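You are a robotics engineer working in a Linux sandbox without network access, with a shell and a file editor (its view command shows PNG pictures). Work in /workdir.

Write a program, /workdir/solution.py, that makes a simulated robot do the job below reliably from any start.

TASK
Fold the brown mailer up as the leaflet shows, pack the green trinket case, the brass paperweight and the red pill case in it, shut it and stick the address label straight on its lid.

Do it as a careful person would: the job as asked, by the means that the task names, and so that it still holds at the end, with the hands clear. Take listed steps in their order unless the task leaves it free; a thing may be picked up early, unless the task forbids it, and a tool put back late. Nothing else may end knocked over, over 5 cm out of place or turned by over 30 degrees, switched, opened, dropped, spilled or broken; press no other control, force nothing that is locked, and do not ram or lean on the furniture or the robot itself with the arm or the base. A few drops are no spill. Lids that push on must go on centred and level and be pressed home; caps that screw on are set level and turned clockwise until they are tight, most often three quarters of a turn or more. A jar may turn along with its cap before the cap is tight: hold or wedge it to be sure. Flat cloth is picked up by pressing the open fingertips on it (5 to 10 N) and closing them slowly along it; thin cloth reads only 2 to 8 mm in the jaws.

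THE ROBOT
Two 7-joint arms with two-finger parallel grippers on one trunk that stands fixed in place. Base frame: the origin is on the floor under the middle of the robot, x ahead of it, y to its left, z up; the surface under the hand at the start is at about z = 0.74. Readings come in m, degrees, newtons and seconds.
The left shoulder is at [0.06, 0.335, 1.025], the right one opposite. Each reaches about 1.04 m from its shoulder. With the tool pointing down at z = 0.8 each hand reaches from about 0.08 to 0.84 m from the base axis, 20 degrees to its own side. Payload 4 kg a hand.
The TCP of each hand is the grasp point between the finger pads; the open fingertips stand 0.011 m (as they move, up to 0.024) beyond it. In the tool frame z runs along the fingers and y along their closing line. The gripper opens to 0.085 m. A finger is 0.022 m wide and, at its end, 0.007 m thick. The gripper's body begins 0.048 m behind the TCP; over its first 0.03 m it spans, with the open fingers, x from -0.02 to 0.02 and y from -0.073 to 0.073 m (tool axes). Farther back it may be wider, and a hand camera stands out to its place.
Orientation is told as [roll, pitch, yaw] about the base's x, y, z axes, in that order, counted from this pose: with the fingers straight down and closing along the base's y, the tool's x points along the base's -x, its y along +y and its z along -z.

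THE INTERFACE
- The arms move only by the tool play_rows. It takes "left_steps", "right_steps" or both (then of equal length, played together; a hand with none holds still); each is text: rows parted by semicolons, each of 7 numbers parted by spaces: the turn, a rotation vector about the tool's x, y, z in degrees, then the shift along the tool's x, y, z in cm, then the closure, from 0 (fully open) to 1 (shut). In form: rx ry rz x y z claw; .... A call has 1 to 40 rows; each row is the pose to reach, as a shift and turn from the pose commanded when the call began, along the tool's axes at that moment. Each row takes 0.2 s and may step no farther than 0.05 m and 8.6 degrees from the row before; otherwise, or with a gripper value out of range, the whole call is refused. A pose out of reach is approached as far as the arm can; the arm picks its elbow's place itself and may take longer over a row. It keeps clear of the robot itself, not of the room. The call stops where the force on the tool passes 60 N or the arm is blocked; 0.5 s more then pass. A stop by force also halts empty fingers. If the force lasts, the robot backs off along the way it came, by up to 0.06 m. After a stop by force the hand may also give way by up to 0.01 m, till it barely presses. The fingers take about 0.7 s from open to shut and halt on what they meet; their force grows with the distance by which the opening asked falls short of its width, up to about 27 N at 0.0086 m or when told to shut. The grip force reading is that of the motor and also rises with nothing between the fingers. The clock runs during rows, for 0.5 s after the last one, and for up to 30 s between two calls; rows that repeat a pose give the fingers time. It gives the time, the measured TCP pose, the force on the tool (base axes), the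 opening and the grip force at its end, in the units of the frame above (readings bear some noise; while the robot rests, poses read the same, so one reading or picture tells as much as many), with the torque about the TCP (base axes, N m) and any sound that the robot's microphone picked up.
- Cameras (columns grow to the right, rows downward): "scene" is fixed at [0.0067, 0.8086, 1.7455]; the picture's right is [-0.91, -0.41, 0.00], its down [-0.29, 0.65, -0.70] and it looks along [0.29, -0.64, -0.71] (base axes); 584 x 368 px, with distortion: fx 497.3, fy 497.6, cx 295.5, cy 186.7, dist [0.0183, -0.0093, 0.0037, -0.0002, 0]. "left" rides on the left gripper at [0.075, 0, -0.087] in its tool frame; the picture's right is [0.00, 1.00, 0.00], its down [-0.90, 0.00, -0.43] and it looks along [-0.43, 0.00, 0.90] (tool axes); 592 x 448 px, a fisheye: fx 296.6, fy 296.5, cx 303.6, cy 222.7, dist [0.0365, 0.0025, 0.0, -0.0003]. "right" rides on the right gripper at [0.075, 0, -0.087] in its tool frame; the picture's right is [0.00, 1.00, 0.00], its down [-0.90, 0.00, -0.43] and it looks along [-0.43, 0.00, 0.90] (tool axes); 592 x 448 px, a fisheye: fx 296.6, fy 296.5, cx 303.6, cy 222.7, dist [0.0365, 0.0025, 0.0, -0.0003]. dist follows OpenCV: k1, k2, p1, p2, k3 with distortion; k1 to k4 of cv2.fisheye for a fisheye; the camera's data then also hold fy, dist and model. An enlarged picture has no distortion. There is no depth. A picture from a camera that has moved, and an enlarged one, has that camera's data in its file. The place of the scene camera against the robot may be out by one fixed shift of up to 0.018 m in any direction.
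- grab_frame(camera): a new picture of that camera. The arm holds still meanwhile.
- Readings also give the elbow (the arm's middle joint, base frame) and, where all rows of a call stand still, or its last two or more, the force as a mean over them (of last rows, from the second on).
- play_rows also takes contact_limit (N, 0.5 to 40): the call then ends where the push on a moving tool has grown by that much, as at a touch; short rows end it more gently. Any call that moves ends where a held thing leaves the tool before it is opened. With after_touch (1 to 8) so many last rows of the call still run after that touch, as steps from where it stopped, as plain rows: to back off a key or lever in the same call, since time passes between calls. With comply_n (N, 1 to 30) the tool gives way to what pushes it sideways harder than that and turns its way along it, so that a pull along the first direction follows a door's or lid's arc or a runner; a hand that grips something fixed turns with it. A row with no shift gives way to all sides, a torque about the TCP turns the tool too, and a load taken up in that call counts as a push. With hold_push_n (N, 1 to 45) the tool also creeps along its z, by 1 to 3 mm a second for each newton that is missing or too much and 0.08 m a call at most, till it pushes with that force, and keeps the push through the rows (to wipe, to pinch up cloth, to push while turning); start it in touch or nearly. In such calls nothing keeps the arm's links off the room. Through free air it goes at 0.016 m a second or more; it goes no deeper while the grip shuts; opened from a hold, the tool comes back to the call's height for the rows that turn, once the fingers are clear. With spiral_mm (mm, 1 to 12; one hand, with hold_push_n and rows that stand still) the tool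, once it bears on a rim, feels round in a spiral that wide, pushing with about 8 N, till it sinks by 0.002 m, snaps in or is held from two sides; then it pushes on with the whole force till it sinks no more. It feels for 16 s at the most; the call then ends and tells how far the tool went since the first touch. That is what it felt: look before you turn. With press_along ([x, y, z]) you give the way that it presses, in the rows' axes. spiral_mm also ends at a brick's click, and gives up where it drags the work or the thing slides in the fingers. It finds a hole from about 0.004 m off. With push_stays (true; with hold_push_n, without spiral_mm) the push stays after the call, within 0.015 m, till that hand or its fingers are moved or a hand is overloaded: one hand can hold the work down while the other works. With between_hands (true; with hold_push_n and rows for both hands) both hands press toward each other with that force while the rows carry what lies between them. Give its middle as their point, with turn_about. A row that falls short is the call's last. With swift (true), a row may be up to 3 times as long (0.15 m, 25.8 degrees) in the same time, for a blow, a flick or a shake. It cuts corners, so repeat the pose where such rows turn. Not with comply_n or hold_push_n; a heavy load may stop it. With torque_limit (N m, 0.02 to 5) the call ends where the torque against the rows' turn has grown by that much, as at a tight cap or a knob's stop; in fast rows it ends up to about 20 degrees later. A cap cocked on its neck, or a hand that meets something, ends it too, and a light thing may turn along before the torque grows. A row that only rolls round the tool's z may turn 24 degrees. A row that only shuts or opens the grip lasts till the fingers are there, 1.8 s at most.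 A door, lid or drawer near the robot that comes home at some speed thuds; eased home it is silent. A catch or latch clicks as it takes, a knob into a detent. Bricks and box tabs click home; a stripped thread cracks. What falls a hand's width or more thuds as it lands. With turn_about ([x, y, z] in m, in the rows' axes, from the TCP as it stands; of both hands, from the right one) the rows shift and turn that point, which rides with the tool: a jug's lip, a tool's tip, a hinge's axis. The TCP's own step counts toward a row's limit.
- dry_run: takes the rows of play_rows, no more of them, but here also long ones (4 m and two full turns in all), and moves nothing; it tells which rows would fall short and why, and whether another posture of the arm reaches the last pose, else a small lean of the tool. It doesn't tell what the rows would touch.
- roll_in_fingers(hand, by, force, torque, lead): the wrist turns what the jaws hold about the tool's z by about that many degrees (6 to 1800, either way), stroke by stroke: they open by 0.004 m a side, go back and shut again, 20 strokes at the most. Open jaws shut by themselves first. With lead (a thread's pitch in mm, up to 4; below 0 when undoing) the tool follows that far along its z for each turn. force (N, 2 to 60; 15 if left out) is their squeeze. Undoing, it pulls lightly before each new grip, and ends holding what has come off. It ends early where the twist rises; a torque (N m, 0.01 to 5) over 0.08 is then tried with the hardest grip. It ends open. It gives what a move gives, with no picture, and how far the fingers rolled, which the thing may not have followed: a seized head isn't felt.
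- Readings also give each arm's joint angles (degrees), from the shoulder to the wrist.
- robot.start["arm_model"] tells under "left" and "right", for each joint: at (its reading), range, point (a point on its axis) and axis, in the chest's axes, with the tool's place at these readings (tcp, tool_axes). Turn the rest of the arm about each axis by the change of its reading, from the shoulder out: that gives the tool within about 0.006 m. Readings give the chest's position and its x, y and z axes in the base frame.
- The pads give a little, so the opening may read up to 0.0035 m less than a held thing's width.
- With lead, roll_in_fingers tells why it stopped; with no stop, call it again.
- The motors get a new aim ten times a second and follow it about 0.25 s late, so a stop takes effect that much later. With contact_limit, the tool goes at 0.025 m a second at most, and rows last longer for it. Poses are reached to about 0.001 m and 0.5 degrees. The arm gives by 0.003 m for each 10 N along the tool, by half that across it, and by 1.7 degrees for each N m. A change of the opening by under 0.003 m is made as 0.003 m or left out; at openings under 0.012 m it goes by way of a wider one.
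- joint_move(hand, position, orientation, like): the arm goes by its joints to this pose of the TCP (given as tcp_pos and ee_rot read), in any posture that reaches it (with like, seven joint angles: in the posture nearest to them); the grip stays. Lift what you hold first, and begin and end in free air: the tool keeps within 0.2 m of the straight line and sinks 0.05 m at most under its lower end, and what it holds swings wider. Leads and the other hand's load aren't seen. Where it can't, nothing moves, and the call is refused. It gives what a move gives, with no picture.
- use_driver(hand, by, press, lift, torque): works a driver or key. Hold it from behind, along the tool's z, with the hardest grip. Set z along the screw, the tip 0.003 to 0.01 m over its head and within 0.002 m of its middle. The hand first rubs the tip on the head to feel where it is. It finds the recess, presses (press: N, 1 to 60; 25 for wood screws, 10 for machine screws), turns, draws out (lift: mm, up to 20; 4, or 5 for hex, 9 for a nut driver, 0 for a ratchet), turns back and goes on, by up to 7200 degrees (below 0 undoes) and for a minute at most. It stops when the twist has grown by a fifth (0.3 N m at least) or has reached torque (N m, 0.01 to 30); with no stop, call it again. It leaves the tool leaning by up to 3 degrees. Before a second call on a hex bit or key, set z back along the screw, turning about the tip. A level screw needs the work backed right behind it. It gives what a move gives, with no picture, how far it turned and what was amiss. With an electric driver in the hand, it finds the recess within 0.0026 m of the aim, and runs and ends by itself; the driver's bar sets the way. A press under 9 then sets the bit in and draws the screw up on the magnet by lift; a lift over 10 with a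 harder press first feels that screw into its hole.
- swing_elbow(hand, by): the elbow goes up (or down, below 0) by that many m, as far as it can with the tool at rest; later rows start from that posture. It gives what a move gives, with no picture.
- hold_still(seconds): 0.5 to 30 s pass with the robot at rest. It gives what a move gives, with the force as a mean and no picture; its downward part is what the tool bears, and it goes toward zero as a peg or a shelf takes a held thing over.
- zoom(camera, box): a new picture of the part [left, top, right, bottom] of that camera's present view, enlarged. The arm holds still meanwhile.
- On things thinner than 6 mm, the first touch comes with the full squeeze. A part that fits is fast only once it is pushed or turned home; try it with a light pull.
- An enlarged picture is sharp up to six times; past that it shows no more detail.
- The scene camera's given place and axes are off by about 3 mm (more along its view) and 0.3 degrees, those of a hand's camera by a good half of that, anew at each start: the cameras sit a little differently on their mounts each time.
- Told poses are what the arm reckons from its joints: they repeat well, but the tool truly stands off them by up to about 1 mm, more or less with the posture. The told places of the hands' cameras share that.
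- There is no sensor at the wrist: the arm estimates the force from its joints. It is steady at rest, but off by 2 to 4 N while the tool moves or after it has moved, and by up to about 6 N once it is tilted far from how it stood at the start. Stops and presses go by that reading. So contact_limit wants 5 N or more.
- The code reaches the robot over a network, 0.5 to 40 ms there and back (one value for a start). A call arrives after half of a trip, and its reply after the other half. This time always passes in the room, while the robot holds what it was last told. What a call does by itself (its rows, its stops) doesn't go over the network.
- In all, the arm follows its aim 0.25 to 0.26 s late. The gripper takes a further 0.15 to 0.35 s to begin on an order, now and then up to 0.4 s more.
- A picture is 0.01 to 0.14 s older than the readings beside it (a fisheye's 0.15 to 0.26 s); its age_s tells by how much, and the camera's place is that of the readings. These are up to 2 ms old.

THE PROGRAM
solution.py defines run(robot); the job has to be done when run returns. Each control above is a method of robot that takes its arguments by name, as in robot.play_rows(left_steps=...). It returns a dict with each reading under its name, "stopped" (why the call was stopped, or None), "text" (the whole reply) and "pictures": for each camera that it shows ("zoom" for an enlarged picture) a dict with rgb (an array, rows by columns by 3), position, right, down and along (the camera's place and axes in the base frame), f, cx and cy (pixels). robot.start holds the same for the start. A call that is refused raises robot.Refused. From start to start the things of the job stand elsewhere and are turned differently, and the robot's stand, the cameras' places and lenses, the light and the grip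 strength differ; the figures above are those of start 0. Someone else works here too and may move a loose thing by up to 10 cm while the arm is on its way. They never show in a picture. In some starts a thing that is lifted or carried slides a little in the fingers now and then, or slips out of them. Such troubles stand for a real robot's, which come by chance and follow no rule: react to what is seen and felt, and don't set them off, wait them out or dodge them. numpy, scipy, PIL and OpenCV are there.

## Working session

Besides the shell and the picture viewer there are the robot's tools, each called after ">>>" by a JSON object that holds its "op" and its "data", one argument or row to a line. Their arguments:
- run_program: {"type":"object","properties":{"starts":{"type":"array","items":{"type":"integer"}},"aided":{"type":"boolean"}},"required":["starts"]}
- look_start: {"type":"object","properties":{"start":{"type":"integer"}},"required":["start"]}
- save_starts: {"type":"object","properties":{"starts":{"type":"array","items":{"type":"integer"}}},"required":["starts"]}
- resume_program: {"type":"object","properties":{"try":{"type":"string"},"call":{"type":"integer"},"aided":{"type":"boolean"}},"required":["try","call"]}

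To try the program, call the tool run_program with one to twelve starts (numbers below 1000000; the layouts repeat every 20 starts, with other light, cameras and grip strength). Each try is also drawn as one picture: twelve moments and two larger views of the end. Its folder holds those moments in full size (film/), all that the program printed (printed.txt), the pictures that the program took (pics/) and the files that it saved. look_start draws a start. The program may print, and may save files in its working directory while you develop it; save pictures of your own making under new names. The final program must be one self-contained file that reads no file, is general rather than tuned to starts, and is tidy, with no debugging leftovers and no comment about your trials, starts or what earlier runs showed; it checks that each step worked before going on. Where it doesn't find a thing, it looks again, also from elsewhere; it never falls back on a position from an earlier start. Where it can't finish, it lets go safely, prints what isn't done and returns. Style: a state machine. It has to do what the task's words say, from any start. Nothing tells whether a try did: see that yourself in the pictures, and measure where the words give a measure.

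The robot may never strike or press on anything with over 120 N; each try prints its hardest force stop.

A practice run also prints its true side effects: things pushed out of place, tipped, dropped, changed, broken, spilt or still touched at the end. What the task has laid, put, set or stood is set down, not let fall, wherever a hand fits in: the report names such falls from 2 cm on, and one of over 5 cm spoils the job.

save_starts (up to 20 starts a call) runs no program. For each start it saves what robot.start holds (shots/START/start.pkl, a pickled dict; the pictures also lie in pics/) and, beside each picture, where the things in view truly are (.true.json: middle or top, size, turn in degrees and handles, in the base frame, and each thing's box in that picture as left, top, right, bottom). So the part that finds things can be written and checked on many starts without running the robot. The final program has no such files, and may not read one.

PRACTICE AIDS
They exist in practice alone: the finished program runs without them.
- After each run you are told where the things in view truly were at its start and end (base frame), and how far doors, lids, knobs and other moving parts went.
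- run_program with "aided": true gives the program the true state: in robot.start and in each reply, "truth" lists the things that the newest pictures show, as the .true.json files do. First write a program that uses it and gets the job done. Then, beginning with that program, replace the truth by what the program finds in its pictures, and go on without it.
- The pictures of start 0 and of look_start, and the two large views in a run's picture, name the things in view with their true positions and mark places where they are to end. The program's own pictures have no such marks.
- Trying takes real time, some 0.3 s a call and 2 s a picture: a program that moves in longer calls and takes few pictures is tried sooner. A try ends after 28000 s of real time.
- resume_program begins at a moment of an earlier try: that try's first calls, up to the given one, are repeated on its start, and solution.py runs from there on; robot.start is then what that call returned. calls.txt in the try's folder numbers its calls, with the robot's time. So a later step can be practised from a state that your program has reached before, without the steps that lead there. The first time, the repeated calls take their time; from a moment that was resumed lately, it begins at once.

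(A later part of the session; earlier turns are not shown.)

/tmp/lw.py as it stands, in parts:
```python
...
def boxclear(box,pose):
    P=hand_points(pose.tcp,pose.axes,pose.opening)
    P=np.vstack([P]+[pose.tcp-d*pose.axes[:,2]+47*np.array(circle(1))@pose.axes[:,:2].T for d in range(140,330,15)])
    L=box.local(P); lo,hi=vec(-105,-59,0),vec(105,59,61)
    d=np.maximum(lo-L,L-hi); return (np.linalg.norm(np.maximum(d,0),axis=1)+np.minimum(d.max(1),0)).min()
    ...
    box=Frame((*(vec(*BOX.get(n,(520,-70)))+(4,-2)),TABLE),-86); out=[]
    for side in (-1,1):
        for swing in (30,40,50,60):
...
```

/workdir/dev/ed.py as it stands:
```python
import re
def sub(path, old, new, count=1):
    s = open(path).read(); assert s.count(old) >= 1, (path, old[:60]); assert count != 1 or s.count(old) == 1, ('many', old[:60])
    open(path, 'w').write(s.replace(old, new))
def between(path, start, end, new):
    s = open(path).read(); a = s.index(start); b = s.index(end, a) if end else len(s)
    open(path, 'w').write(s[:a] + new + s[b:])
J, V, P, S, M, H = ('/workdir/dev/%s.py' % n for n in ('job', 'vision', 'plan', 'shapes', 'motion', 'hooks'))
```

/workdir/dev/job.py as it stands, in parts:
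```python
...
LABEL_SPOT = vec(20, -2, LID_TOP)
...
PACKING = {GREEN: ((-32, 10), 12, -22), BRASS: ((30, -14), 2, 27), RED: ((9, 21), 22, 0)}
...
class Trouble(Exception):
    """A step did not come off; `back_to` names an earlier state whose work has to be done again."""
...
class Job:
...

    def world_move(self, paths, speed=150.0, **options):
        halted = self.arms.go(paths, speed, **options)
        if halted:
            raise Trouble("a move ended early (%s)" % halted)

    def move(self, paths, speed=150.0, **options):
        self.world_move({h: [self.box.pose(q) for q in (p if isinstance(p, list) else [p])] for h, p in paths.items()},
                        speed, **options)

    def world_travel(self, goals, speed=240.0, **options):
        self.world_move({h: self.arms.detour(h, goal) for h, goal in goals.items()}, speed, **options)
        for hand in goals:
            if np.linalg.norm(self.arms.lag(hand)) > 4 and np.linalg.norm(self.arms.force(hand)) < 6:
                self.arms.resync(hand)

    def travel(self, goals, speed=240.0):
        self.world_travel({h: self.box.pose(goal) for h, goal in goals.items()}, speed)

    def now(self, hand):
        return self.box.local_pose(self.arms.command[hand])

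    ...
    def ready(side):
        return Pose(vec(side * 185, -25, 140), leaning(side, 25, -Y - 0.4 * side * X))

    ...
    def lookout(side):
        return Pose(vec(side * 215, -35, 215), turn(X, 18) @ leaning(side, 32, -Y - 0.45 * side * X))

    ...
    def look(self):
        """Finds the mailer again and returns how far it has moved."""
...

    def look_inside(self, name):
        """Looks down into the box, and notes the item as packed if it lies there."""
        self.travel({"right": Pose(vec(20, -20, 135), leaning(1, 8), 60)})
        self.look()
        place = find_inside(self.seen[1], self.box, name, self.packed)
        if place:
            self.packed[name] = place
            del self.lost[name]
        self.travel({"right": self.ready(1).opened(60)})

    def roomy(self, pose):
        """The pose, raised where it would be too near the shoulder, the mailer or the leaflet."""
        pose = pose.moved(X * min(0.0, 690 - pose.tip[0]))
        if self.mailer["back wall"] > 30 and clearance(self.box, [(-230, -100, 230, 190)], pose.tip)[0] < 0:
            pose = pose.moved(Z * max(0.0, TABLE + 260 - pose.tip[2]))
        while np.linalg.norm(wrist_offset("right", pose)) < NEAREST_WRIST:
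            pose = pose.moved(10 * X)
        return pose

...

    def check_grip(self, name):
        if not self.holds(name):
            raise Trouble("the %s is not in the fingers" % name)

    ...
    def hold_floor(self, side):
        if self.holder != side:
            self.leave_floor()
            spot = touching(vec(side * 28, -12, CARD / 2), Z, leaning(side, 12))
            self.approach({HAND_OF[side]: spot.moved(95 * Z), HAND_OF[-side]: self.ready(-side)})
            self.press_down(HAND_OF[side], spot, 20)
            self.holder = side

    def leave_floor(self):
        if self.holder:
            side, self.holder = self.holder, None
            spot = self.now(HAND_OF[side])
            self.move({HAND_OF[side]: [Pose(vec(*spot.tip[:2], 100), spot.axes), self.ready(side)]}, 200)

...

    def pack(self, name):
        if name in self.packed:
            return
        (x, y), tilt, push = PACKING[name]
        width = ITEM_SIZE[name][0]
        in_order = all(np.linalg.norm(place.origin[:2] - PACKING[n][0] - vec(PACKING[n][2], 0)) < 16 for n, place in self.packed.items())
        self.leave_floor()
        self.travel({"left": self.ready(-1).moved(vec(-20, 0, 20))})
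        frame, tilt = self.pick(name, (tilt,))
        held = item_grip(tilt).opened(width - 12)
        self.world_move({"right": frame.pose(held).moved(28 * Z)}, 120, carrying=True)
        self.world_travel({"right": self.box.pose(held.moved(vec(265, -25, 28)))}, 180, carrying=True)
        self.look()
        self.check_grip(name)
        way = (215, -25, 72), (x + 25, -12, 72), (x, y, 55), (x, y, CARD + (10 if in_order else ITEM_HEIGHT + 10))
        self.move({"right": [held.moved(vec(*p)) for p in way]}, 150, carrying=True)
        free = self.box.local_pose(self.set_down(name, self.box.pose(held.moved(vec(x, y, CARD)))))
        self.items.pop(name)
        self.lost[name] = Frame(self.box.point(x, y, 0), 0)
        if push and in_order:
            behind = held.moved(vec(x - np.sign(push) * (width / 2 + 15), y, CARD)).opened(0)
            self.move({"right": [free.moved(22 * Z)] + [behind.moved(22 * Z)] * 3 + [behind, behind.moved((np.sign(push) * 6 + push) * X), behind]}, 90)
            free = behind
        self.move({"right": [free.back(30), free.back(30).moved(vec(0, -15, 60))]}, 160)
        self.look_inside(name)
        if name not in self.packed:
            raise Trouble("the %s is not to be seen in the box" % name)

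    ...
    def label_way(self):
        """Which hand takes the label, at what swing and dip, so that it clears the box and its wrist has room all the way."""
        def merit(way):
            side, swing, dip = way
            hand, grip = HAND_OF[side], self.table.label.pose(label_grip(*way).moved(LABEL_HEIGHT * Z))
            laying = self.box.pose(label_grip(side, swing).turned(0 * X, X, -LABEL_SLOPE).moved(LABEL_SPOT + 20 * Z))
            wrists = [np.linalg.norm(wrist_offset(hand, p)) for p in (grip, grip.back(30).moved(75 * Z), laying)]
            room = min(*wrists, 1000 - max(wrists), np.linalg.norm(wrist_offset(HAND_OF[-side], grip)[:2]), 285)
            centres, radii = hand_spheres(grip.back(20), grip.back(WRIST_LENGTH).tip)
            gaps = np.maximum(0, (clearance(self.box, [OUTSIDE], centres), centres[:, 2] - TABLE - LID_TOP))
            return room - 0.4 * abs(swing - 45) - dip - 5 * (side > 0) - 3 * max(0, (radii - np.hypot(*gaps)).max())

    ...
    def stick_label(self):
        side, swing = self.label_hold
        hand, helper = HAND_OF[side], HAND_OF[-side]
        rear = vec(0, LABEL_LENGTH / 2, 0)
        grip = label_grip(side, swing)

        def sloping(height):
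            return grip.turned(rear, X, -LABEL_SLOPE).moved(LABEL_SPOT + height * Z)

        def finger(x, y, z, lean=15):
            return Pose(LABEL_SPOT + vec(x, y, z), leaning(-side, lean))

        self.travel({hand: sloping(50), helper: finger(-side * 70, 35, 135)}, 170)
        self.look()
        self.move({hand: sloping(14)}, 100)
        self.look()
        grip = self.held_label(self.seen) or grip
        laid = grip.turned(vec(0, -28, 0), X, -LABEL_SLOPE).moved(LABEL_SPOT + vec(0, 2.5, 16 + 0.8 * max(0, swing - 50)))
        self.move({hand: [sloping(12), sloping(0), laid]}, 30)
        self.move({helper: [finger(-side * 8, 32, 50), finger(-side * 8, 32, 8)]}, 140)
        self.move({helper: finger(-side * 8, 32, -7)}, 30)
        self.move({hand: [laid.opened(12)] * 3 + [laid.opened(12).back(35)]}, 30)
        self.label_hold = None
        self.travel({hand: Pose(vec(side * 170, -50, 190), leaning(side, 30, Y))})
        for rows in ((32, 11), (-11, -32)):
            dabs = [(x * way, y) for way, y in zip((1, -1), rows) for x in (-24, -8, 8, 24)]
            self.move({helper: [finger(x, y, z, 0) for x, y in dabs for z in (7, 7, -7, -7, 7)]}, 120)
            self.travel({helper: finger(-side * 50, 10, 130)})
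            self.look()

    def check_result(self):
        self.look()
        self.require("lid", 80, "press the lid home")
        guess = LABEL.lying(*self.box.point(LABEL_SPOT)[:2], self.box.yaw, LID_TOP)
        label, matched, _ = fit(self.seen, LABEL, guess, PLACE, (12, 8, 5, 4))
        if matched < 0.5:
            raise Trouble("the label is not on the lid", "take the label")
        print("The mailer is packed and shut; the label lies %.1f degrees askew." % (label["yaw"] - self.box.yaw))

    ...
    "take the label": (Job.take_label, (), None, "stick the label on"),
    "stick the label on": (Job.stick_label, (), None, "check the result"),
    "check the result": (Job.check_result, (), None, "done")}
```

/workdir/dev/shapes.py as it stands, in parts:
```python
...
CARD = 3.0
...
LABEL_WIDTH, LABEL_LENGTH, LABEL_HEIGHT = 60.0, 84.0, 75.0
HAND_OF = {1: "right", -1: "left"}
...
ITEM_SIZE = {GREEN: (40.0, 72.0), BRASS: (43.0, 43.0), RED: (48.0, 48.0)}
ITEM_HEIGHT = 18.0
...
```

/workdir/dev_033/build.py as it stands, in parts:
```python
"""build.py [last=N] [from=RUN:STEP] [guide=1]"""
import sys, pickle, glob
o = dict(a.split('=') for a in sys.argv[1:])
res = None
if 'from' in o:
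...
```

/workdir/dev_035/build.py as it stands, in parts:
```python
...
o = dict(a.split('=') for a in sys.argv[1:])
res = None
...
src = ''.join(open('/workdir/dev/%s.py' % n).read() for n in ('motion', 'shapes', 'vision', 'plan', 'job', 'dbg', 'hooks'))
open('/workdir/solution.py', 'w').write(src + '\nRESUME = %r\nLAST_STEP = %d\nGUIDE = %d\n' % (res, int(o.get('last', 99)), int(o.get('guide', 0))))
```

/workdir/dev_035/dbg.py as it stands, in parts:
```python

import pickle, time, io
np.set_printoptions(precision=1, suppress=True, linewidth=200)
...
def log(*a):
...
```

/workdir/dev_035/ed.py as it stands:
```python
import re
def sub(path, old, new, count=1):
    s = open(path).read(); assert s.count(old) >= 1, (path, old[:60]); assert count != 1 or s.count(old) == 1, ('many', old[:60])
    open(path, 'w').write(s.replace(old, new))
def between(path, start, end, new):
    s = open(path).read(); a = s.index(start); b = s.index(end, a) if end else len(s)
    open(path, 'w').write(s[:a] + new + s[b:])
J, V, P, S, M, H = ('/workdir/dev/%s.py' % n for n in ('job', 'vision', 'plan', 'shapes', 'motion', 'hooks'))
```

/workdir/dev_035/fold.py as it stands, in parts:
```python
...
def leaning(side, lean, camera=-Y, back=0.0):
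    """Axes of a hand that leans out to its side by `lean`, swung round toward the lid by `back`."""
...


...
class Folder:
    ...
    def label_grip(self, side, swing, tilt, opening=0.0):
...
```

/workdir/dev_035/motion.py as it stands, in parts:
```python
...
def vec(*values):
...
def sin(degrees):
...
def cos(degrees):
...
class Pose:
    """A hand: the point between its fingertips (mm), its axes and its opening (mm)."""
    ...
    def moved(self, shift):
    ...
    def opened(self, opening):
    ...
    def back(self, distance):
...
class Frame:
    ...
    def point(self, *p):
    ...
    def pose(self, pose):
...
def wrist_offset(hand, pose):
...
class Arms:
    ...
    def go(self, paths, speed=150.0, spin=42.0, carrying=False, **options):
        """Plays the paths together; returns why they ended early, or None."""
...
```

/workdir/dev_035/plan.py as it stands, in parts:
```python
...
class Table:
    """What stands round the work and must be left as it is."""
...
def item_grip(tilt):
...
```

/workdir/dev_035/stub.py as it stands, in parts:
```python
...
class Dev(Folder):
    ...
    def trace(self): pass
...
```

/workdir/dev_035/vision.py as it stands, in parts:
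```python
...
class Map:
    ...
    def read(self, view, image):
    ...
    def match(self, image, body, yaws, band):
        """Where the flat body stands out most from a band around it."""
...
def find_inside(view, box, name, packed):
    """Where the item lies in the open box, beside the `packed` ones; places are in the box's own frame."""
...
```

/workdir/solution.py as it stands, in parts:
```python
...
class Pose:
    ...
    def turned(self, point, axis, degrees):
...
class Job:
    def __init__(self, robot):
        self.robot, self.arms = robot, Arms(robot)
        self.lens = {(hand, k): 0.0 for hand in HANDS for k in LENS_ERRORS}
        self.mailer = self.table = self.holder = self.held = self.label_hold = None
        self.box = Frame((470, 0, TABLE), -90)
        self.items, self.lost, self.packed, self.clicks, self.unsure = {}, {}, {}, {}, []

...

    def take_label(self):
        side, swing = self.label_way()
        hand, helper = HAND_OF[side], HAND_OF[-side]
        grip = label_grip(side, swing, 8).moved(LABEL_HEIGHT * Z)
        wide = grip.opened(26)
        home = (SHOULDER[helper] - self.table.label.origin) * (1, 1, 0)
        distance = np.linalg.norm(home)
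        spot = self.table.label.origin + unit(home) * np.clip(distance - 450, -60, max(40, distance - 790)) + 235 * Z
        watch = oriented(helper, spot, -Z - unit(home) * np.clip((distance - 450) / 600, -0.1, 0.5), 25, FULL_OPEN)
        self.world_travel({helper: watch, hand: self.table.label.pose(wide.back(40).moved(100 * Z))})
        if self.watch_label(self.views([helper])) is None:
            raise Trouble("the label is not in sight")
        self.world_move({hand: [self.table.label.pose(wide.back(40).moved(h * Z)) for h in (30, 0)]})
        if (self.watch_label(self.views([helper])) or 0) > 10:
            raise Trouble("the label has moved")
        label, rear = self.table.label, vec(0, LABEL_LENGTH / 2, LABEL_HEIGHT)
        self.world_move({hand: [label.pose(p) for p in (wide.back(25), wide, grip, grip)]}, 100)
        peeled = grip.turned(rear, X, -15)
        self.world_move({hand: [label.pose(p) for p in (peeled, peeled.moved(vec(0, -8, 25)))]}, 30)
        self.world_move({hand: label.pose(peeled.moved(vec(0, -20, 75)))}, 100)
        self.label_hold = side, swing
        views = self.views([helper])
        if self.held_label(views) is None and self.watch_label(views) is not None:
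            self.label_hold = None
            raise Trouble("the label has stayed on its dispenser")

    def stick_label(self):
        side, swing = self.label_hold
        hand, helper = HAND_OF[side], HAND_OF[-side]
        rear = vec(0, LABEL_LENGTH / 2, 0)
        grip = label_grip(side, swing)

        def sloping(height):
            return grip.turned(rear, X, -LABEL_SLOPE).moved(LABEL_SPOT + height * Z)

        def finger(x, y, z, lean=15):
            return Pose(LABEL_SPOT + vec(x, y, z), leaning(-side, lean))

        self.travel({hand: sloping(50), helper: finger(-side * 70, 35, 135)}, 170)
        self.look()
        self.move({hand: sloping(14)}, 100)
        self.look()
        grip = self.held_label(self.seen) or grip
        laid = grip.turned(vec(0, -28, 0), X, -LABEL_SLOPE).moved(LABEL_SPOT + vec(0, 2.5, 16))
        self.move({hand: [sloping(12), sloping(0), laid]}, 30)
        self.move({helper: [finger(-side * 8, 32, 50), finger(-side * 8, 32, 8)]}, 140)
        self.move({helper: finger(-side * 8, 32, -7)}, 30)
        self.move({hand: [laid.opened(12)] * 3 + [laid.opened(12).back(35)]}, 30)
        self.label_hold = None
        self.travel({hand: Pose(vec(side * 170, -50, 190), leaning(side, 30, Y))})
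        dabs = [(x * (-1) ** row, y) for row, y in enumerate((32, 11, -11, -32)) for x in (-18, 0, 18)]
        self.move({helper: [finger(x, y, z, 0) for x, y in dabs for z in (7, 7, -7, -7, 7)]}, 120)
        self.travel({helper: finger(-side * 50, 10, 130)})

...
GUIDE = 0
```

```bash
cd /workdir; python3 - <<'E'
exec(open('dev/ed.py').read())
sub(J,'3 * max(0, (radii - np.hypot(*gaps)).max())','3 * max(0, 15 - (np.hypot(*gaps) - radii).min())')
between(J,'        for rows in ((32, 11), (-11, -32)):','    def check_result','''        self.move({helper: finger(-side * 8, 32, 60)}, 120)

    def press_label(self):
        """Dabs the label down all over, with a look in between, as the box may creep meanwhile."""
        def finger(x, y, z):
            return Pose(LABEL_SPOT + vec(x, y, z), leaning(-1, 0))

        above = Pose(LABEL_SPOT + vec(-50, 10, 130), leaning(-1, 15))
        self.travel({"right": self.lookout(1)})
        for rows in ((32, 11), (-11, -32)):
            self.travel({"left": above})
            self.look()
            dabs = [(x * way, y) for way, y in zip((1, -1), rows) for x in (-24, -8, 8, 24)]
            self.move({"left": [finger(*dabs[0], 25)] + [finger(x, y, z) for x, y in dabs for z in (7, 7, -7, -7, 7)]}, 120)
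            self.move({"left": finger(*dabs[-1], 25)}, 120)
        self.travel({"left": above})

''')
sub(J,'''(Job.stick_label, (), None, "check the result"),
''','''(Job.stick_label, (), None, "press the label down"),
    "press the label down": (Job.press_label, (), None, "check the result"),
''')
s=open('/tmp/lw.py').read()
s=s[:s.index('    for side in (-1,1):')]+'''    j=object.__new__(Job); j.box=box; j.table=Table(0,label,None); side,swing,dip=j.label_way()
    g=label.pose(label_grip(side,swing,dip).moved(LABEL_HEIGHT*Z))
    print(n,'LR'[side>0],swing,dip,'c%.0f'%min(boxclear(box,g.opened(26).back(k)) for k in (0,20,40)),'w%.0f'%np.linalg.norm(wrist_offset(HAND_OF[side],g)),end=' | ')
'''
exec(s)
E
python3 dev/build.py; echo;  (python3 dev/fake.py 3 4 5 7 > /tmp/f1.txt 2>&1 &  python3 dev/fake.py 10 15 16 11 > /tmp/f2.txt 2>&1; wait); cat /tmp/f1.txt /tmp/f2.txt | sed 's/2front_.hh=8. //' | cut -c1-300
```

```text
0 L 40 8 c350 w412 | 1 L 50 8 c291 w333 | 2 L 40 8 c422 w354 | 3 R 50 14 c27 w486 | 4 R 50 8 c145 w458 | 5 R 50 8 c123 w375 | 6 L 40 8 c221 w426 | 7 L 70 8 c173 w325 | 8 L 40 8 c413 w412 | 9 L 40 8 c316 w481 | 10 L 70 8 c149 w362 | 11 L 40 8 c123 w344 | 12 L 40 8 c197 w525 | 13 L 40 8 c352 w528 | 14 L 50 8 c241 w350 | 15 L 70 8 c238 w329 | 16 L 70 8 c218 w369 | 17 L 40 8 c304 w318 | 18 L 40 8 c266 w355 | 19 L 40 8 c218 w334 | 
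3 t=503 (450,-210,-94) (510,-130,-87) (520,-70,-87) 15wing[j:l7=3]
4 t=495 (470,-60,-87) (510,-90,-87) 14wing[j:l7=2] 15wing[j:l7=3]
5 t=503 (480,-60,-87) (520,-120,-87) (520,-70,-87) 8side_w[disp=11] 15wing[j:l7=3]
7 t=502 (480,-60,-87) (500,-140,-87) (520,-70,-87) 15wing[j:l7=3]
10 t=504 (470,-60,-87) (490,-170,-87) (520,-70,-87) 14wing[j:l7=2] 15wing[j:l7=3]
15 t=502 (470,-60,-87) (510,-150,-87) (520,-70,-87) 14wing[j:l7=4] 15wing[j:l7=3]
16 t=501 (470,-60,-87) (500,-120,-80) (520,-70,-87) 6ears[j:r7=2] 14wing[j:l7=2] 15wing[j:l7=3]
11 t=498 (480,-110,-87) (480,-180,-80) (520,-110,-87) 6ears[j:r7=1] 14wing[j:l7=3] 15wing[j:l7=2] 20press_[ERR l254 j:l4=0]
```

```bash
cd /workdir; python3 - <<'E'
exec(open('dev/ed.py').read())
between(J,'    def press_label(self):','    def check_result','''    def press_label(self):
        """Dabs the label down all over, with a look in between, as the box may creep meanwhile."""
        def finger(x, y, z):
            return Pose(LABEL_SPOT + vec(x, y, z), leaning(1, 0))

        above = Pose(LABEL_SPOT + vec(50, 10, 130), leaning(1, 15))
        self.travel({"left": self.lookout(-1)})
        for rows in ((32, 11), (-11, -32)):
            self.travel({"right": above})
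            self.look()
            dabs = [(x * way, y) for way, y in zip((1, -1), rows) for x in (-24, -8, 8, 24)]
            way = [finger(x, y, z) for x, y in dabs for z in (7, 7, -7, -7, 7)]
            self.move({"right": [finger(*dabs[0], 25), *way, finger(*dabs[-1], 25)]}, 120)
        self.travel({"right": above})

''')
E
python3 dev/build.py; (python3 dev/fake.py 3 7 > /tmp/f1.txt 2>&1 &  python3 dev/fake.py 10 11 > /tmp/f2.txt 2>&1; wait); cat /tmp/f1.txt /tmp/f2.txt | sed 's/2front_.hh=8. //' | cut -c1-300; for s in 30 33 77; do grep -h -B0 TROUBLE runs/035_start$s/log.txt | cut -c1-60; done;  for s in 30 33 77; do python3 - runs/035_start$s <<'E'
import sys,re
d=sys.argv[1]
rows=[]
for l in open(d+'/trace.txt'):
    m=re.match(r'(\d+) (\w+) t(\d+) .*?r\[(.*?)\] F\[(.*?)\] w([-\d.]+)',l)
    if m: rows.append((int(m.group(1)),[int(v) for v in m.group(4).split()],[int(v) for v in m.group(5).split()],float(m.group(6))))
for i in range(1,len(rows)-3):
    a,b,c,e=rows[i-1:i+3]
    if a[1][2]<772 and b[1][2]<776 and 56<a[3]<72 and b[3]<52 and max(abs(c[3]-b[3]),abs(e[3]-b[3]))>0.5:
        print(d[-2:],b,c,e)
E
done
```

```text
3 t=502 (450,-210,-94) (510,-130,-87) (520,-70,-87) 15wing[j:l7=3]
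7 t=501 (480,-60,-87) (500,-140,-87) (520,-70,-87) 15wing[j:l7=3]
10 t=503 (470,-60,-87) (490,-170,-87) (520,-70,-87) 14wing[j:l7=2] 15wing[j:l7=3]
11 t=497 (480,-110,-87) (480,-180,-80) (520,-110,-87) 6ears[j:r7=1] 14wing[j:l7=3] 15wing[j:l7=2] 20press_[ERR l108 j:l4=0]
1make_r #12 t14: b TROUBLE a move ended early (stopped in ro
--
13pack #322 t501: r TROUBLE a move ended early (stopped in r
1make_r #12 t13: r TROUBLE a move ended early (stopped in ro
1make_r #24 t33: RECOVERED g b TROUBLE a move ended early (s
1make_r #12 t13: b g r TROUBLE a move ended early (stopped i
30 (19, [525, -457, 765], [-1, 0, 0], 42.7) (20, [524, -458, 794], [1, 2, 0], 36.7) (21, [524, -458, 794], [1, 2, 0], 31.2)
30 (329, [626, -466, 768], [0, 0, -2], 48.0) (330, [626, -466, 796], [0, 1, 0], 35.5) (334, [606, -450, 864], [-1, 0, 1], 47.5)
33 (19, [436, -378, 766], [0, 0, 0], 47.9) (20, [437, -378, 794], [-1, -1, 1], 47.9) (21, [458, -430, 794], [0, 0, 0], 36.3)
33 (54, [616, -247, 766], [-1, 1, -1], 43.9) (55, [616, -246, 795], [-2, 0, -1], 43.9) (56, [590, -438, 795], [-2, 0, 1], 31.4)
77 (45, [614, -270, 766], [1, 0, -1], 48.0) (46, [615, -270, 794], [0, 0, 0], 36.0) (50, [615, -270, 868], [0, 1, 0], 48.0)
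```

```bash
cd /workdir; python3 - <<'E'
exec(open('dev/ed.py').read())
between(J,'    def look_inside(self, name):','    def roomy','''    def look_inside(self, name):
        """Looks down into the box, and notes the item as packed if it lies there."""
        self.travel({"right": Pose(vec(20, -20, 135), leaning(1, 8), 60)})
        self.look()
        place = find_inside(self.seen[1], self.box, name, {n: p for n, p in self.packed.items() if n != name})
        if place:
            self.packed[name] = place
            self.lost.pop(name, None)
        self.travel({"right": self.ready(1).opened(60)})

''')
between(J,'    def pack(self, name):','        self.leave_floor()\n        self.travel({"left": self.ready(-1).moved(vec(-20','''    def astray(self, name):
        """The way from where a packed item lies to its place, or None if it lies near enough."""
        (x, y), _, push = PACKING[name]
        way = vec(x + push, y, 0) - self.packed[name].origin
        return way if np.linalg.norm(way) > 12 else None

    def pack(self, name):
        if name not in self.packed:
            self.put_in(name)
        for _ in range(3):
            if self.astray(name) is not None:
                self.draw_to_place(name)

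    def draw_to_place(self, name):
        """A fingertip on its top draws an item away from the walls, where the wings and the flap have to pass."""
        def finger(point, height):
            tilt = np.clip((point[1] + 25) / 1.75, 2, 26)
            return Pose(point + vec(0, 11 * cos(tilt), 11 * sin(tilt) + height), item_grip(tilt).axes)

        start, top = self.packed[name].origin, CARD + ITEM_HEIGHT
        goal = start + self.astray(name)
        self.travel({"right": finger(start, 110)})
        self.move({"right": finger(start, top + 24)})
        self.arms.go({"right": self.box.pose(finger(start, top - 5))}, 40, contact_limit=7)
        height = self.now("right").tip[2] - finger(start, 0).tip[2] - 2
        self.move({"right": [finger(start, height), finger(goal, height), finger(goal, height)]}, 40)
        self.move({"right": finger(goal, 110)})
        self.look_inside(name)

    def put_in(self, name):
        (x, y), tilt, push = PACKING[name]
        width = ITEM_SIZE[name][0]
        in_order = all(self.astray(n) is None for n in self.packed)
''')
sub(H,"    def check_grip(self, name):\n","""    def world_move(self, paths, speed=150.0, **options):
        f = FAULTS.get(int(os.getcwd().split('start')[-1].split('_')[0]), {}) if GUIDE == 0 and FAULTS else {}
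        step = int(re.match(r'\\d+', self.tag).group()); what = f.get(step); self.count = getattr(self, 'count', {})
        n = self.count[step] = self.count.get(step, 0) + 1
        if isinstance(what, tuple) and self.held and speed == 150 and options.get('carrying') and 'right' in paths:
            del f[step]; p = paths['right'][0]; q = p.moved(self.box.point(*what) - self.box.point(215, -25, 72))
            self.arms.go({'right': [p, q]}, 150); self.arms.go({'right': [q.opened(p.opening + 22)] * 3}); self.arms.go({'right': [q] * 3})
            log(' FAULTDROP'); raise Trouble('fault')
        Job.world_move(self, paths, speed, **options)
        if isinstance(what, int) and n == what: log(' FAULT%d' % n); raise Trouble('fault')
    def draw_to_place(self, name):
        log(' draw'); Job.draw_to_place(self, name)
    def check_grip(self, name):
""")
sub('/workdir/dev/dbg.py','import pickle, time, io','import pickle, time, io, os')
sub('/workdir/dev/build.py',"""'\\nRESUME = %r\\nLAST_STEP = %d\\nGUIDE = %d\\n' % (res,""","""'\\nFAULTS = %s\\nRESUME = %r\\nLAST_STEP = %d\\nGUIDE = %d\\n' % (o.get('faults', '{}'), res,""")
E
sed -n '/def put_in/,/# Shutting/p' dev/job.py | head -12; cat > /tmp/cnt.py <<'E'
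import re
exec(open('/workdir/dev/fake.py').read().split("if __name__")[0]) if 0 else None
E
tail -32 dev/fake.py | cut -c1-200
```

```text
    def put_in(self, name):
        (x, y), tilt, push = PACKING[name]
        width = ITEM_SIZE[name][0]
        in_order = all(self.astray(n) is None for n in self.packed)
        self.leave_floor()
        self.travel({"left": self.ready(-1).moved(vec(-20, 0, 20))})
        frame, tilt = self.pick(name, (tilt,))
        held = item_grip(tilt).opened(width - 12)
        self.world_move({"right": frame.pose(held).moved(28 * Z)}, 120, carrying=True)
        self.world_travel({"right": self.box.pose(held.moved(vec(265, -25, 28)))}, 180, carrying=True)
        self.look()
        self.check_grip(name)
        a=s.arm[hand]; p=np.array(position); R=Rot.from_euler('xyz',orientation,degrees=True).as_matrix()@R0
        seeds=[np.radians(like)] if like is not None else [np.r_[a.q[:6],a.q[6]+d] for d in (0,-2,2,-4,4)]
        best=min((a.ik(p,R,np.clip(q,a.lim[:,0],a.lim[:,1]),80) for q in seeds),key=lambda r:(max(r[1:])>0.5,np.abs(r[0]-a.q).sum()))
        a.q=best[0]; s.cmd[hand]=(p,R,s.cmd[hand][2]); s.check({hand:max(best[1:])}); s.clock+=3
        return s.reply()
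    def hold_still(s,seconds): s.clock+=seconds; return s.reply()
    def grab_frame(s,camera): return s.reply()
    def report(s,all=False):
        out=[]
        for t,v in s.stats.items():
            bad=[]
            if v['err'][0]>0.8: bad.append('ERR %s%.0f'%(v['err'][1],v['err'][0]))
            if v['margin'][0]<4 or all: bad.append('j:%s=%.0f'%(v['margin'][1],v['margin'][0]))
            if v['hh']<8 or all: bad.append('hh=%.0f'%v['hh'])
            if v['aa']<25 or all: bad.append('aa=%.0f'%v['aa'])
            if v['table'][0]<2 or all: bad.append('tab:%s=%.0f'%(v['table'][1],v['table'][0]))
            if v.get('disp',99)<15: bad.append('disp=%.0f'%v['disp'])
            if bad: out.append('%s[%s]'%(t,' '.join(bad)))
        return 't=%.0f '%s.clock+' '.join(s.notes+out)
if __name__=='__main__':
    import importlib.util, os
    spec=importlib.util.spec_from_file_location('sol','/workdir/solution.py'); m=importlib.util.module_from_spec(spec); spec.loader.exec_module(m)
    os.makedirs('/tmp/fk',exist_ok=True); os.chdir('/tmp/fk')
    al='-a' in sys.argv
    for n in [int(a) for a in sys.argv[1:] if a!='-a'] or range(20):
        f=Fake(n)
        if os.environ.get('POSE'):
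            x,y,a=map(float,os.environ['POSE'].split(',')); f.T['brown mailer'].update(centre=[x/1000,y/1000,0.741],yaw=a)
        m.FAKE=f
        try: m.run(f)
        except m.Trouble as e: f.notes.append('TROUBLE %s %s'%(f.tag,e))
        print(n,f.report(al),flush=True); pickle.dump((f.trace,f.boxes),open('trace%d.pkl'%n,'wb'))
```

```bash
cd /workdir; python3 - <<'E'
exec(open('dev/ed.py').read())
sub(J,'''    def take_label(self):
''','''    def take_label(self):
        if self.label_hold:
            return
''')
sub(J,'''        peeled = grip.turned(rear, X, -15)
''','''        self.label_hold, peeled = (side, swing), grip.turned(rear, X, -15)
''')
sub(J,'''        self.label_hold = side, swing
        views = self.views([helper])''','''        views = self.views([helper])''')
sub(J,'''    def stick_label(self):
''','''    def stick_label(self):
        if not self.label_hold:
            return
''')
sub(J,'''        self.move({hand: [sloping(12), sloping(0), laid]}, 30)
''','''        self.label_hold = None
        self.move({hand: [sloping(12), sloping(0), laid]}, 30)
''')
sub(J,'''laid.opened(12).back(35)]}, 30)
        self.label_hold = None
''','''laid.opened(12).back(35)]}, 30)
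''')
E
python3 dev/build.py 'faults={3:{2:7,8:9,11:(70,-15,72),16:13},7:{2:10,6:5,12:(72,0,72),16:7,19:3},10:{3:7,4:9,13:(100,-20,72),16:15,18:4},15:{8:10,13:(140,-25,72),14:5},16:{4:5,13:(48,-12,60),16:11},4:{8:8,10:13}}' && tail -5 solution.py && python3 dev/fake.py 11
```

```text
FAULTS = {3:{2:7,8:9,11:(70,-15,72),16:13},7:{2:10,6:5,12:(72,0,72),16:7,19:3},10:{3:7,4:9,13:(100,-20,72),16:15,18:4},15:{8:10,13:(140,-25,72),14:5},16:{4:5,13:(48,-12,60),16:11},4:{8:8,10:13}}
RESUME = None
LAST_STEP = 99
GUIDE = 0
11 t=497 (480,-110,-87) (480,-180,-80) (520,-110,-87) 2front_[hh=8] 6ears[j:r7=1] 14wing[j:l7=3] 15wing[j:l7=2] 20press_[ERR l108 j:l4=0]
```

```bash
cd /workdir; ls; ls dev; wc -l dev/*.py
```

```text
dev
dev_033
dev_035
m_scene.png
pics
runs
shots
solution.py
start0
v.png
v1.png
F
L
Q.py
base.py
build.py
cam.py
dbg.py
e1.py
ed.py
fake.py
fold.py
fold_old.py
hooks.py
job.py
lay.py
main.py
mont.py
motion.py
plan.py
plot_lay.py
shapes.py
stub.py
stub_old.py
sweep.py
t1.py
t2.py
t3.py
t4.py
t5.py
t6.py
tables.pkl
tr.py
vision.py
vt.py
    11 dev/Q.py
    13 dev/base.py
    10 dev/build.py
    20 dev/cam.py
    37 dev/dbg.py
    49 dev/e1.py
     8 dev/ed.py
   158 dev/fake.py
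   457 dev/fold.py
   457 dev/fold_old.py
   127 dev/hooks.py
   863 dev/job.py
     6 dev/lay.py
    24 dev/main.py
    17 dev/mont.py
   224 dev/motion.py
   119 dev/plan.py
    21 dev/plot_lay.py
   125 dev/shapes.py
    60 dev/stub.py
    60 dev/stub_old.py
    17 dev/sweep.py
    13 dev/t1.py
    14 dev/t2.py
    16 dev/t3.py
    15 dev/t4.py
    23 dev/t5.py
    31 dev/t6.py
    22 dev/tr.py
   379 dev/vision.py
    42 dev/vt.py
  3438 total
```

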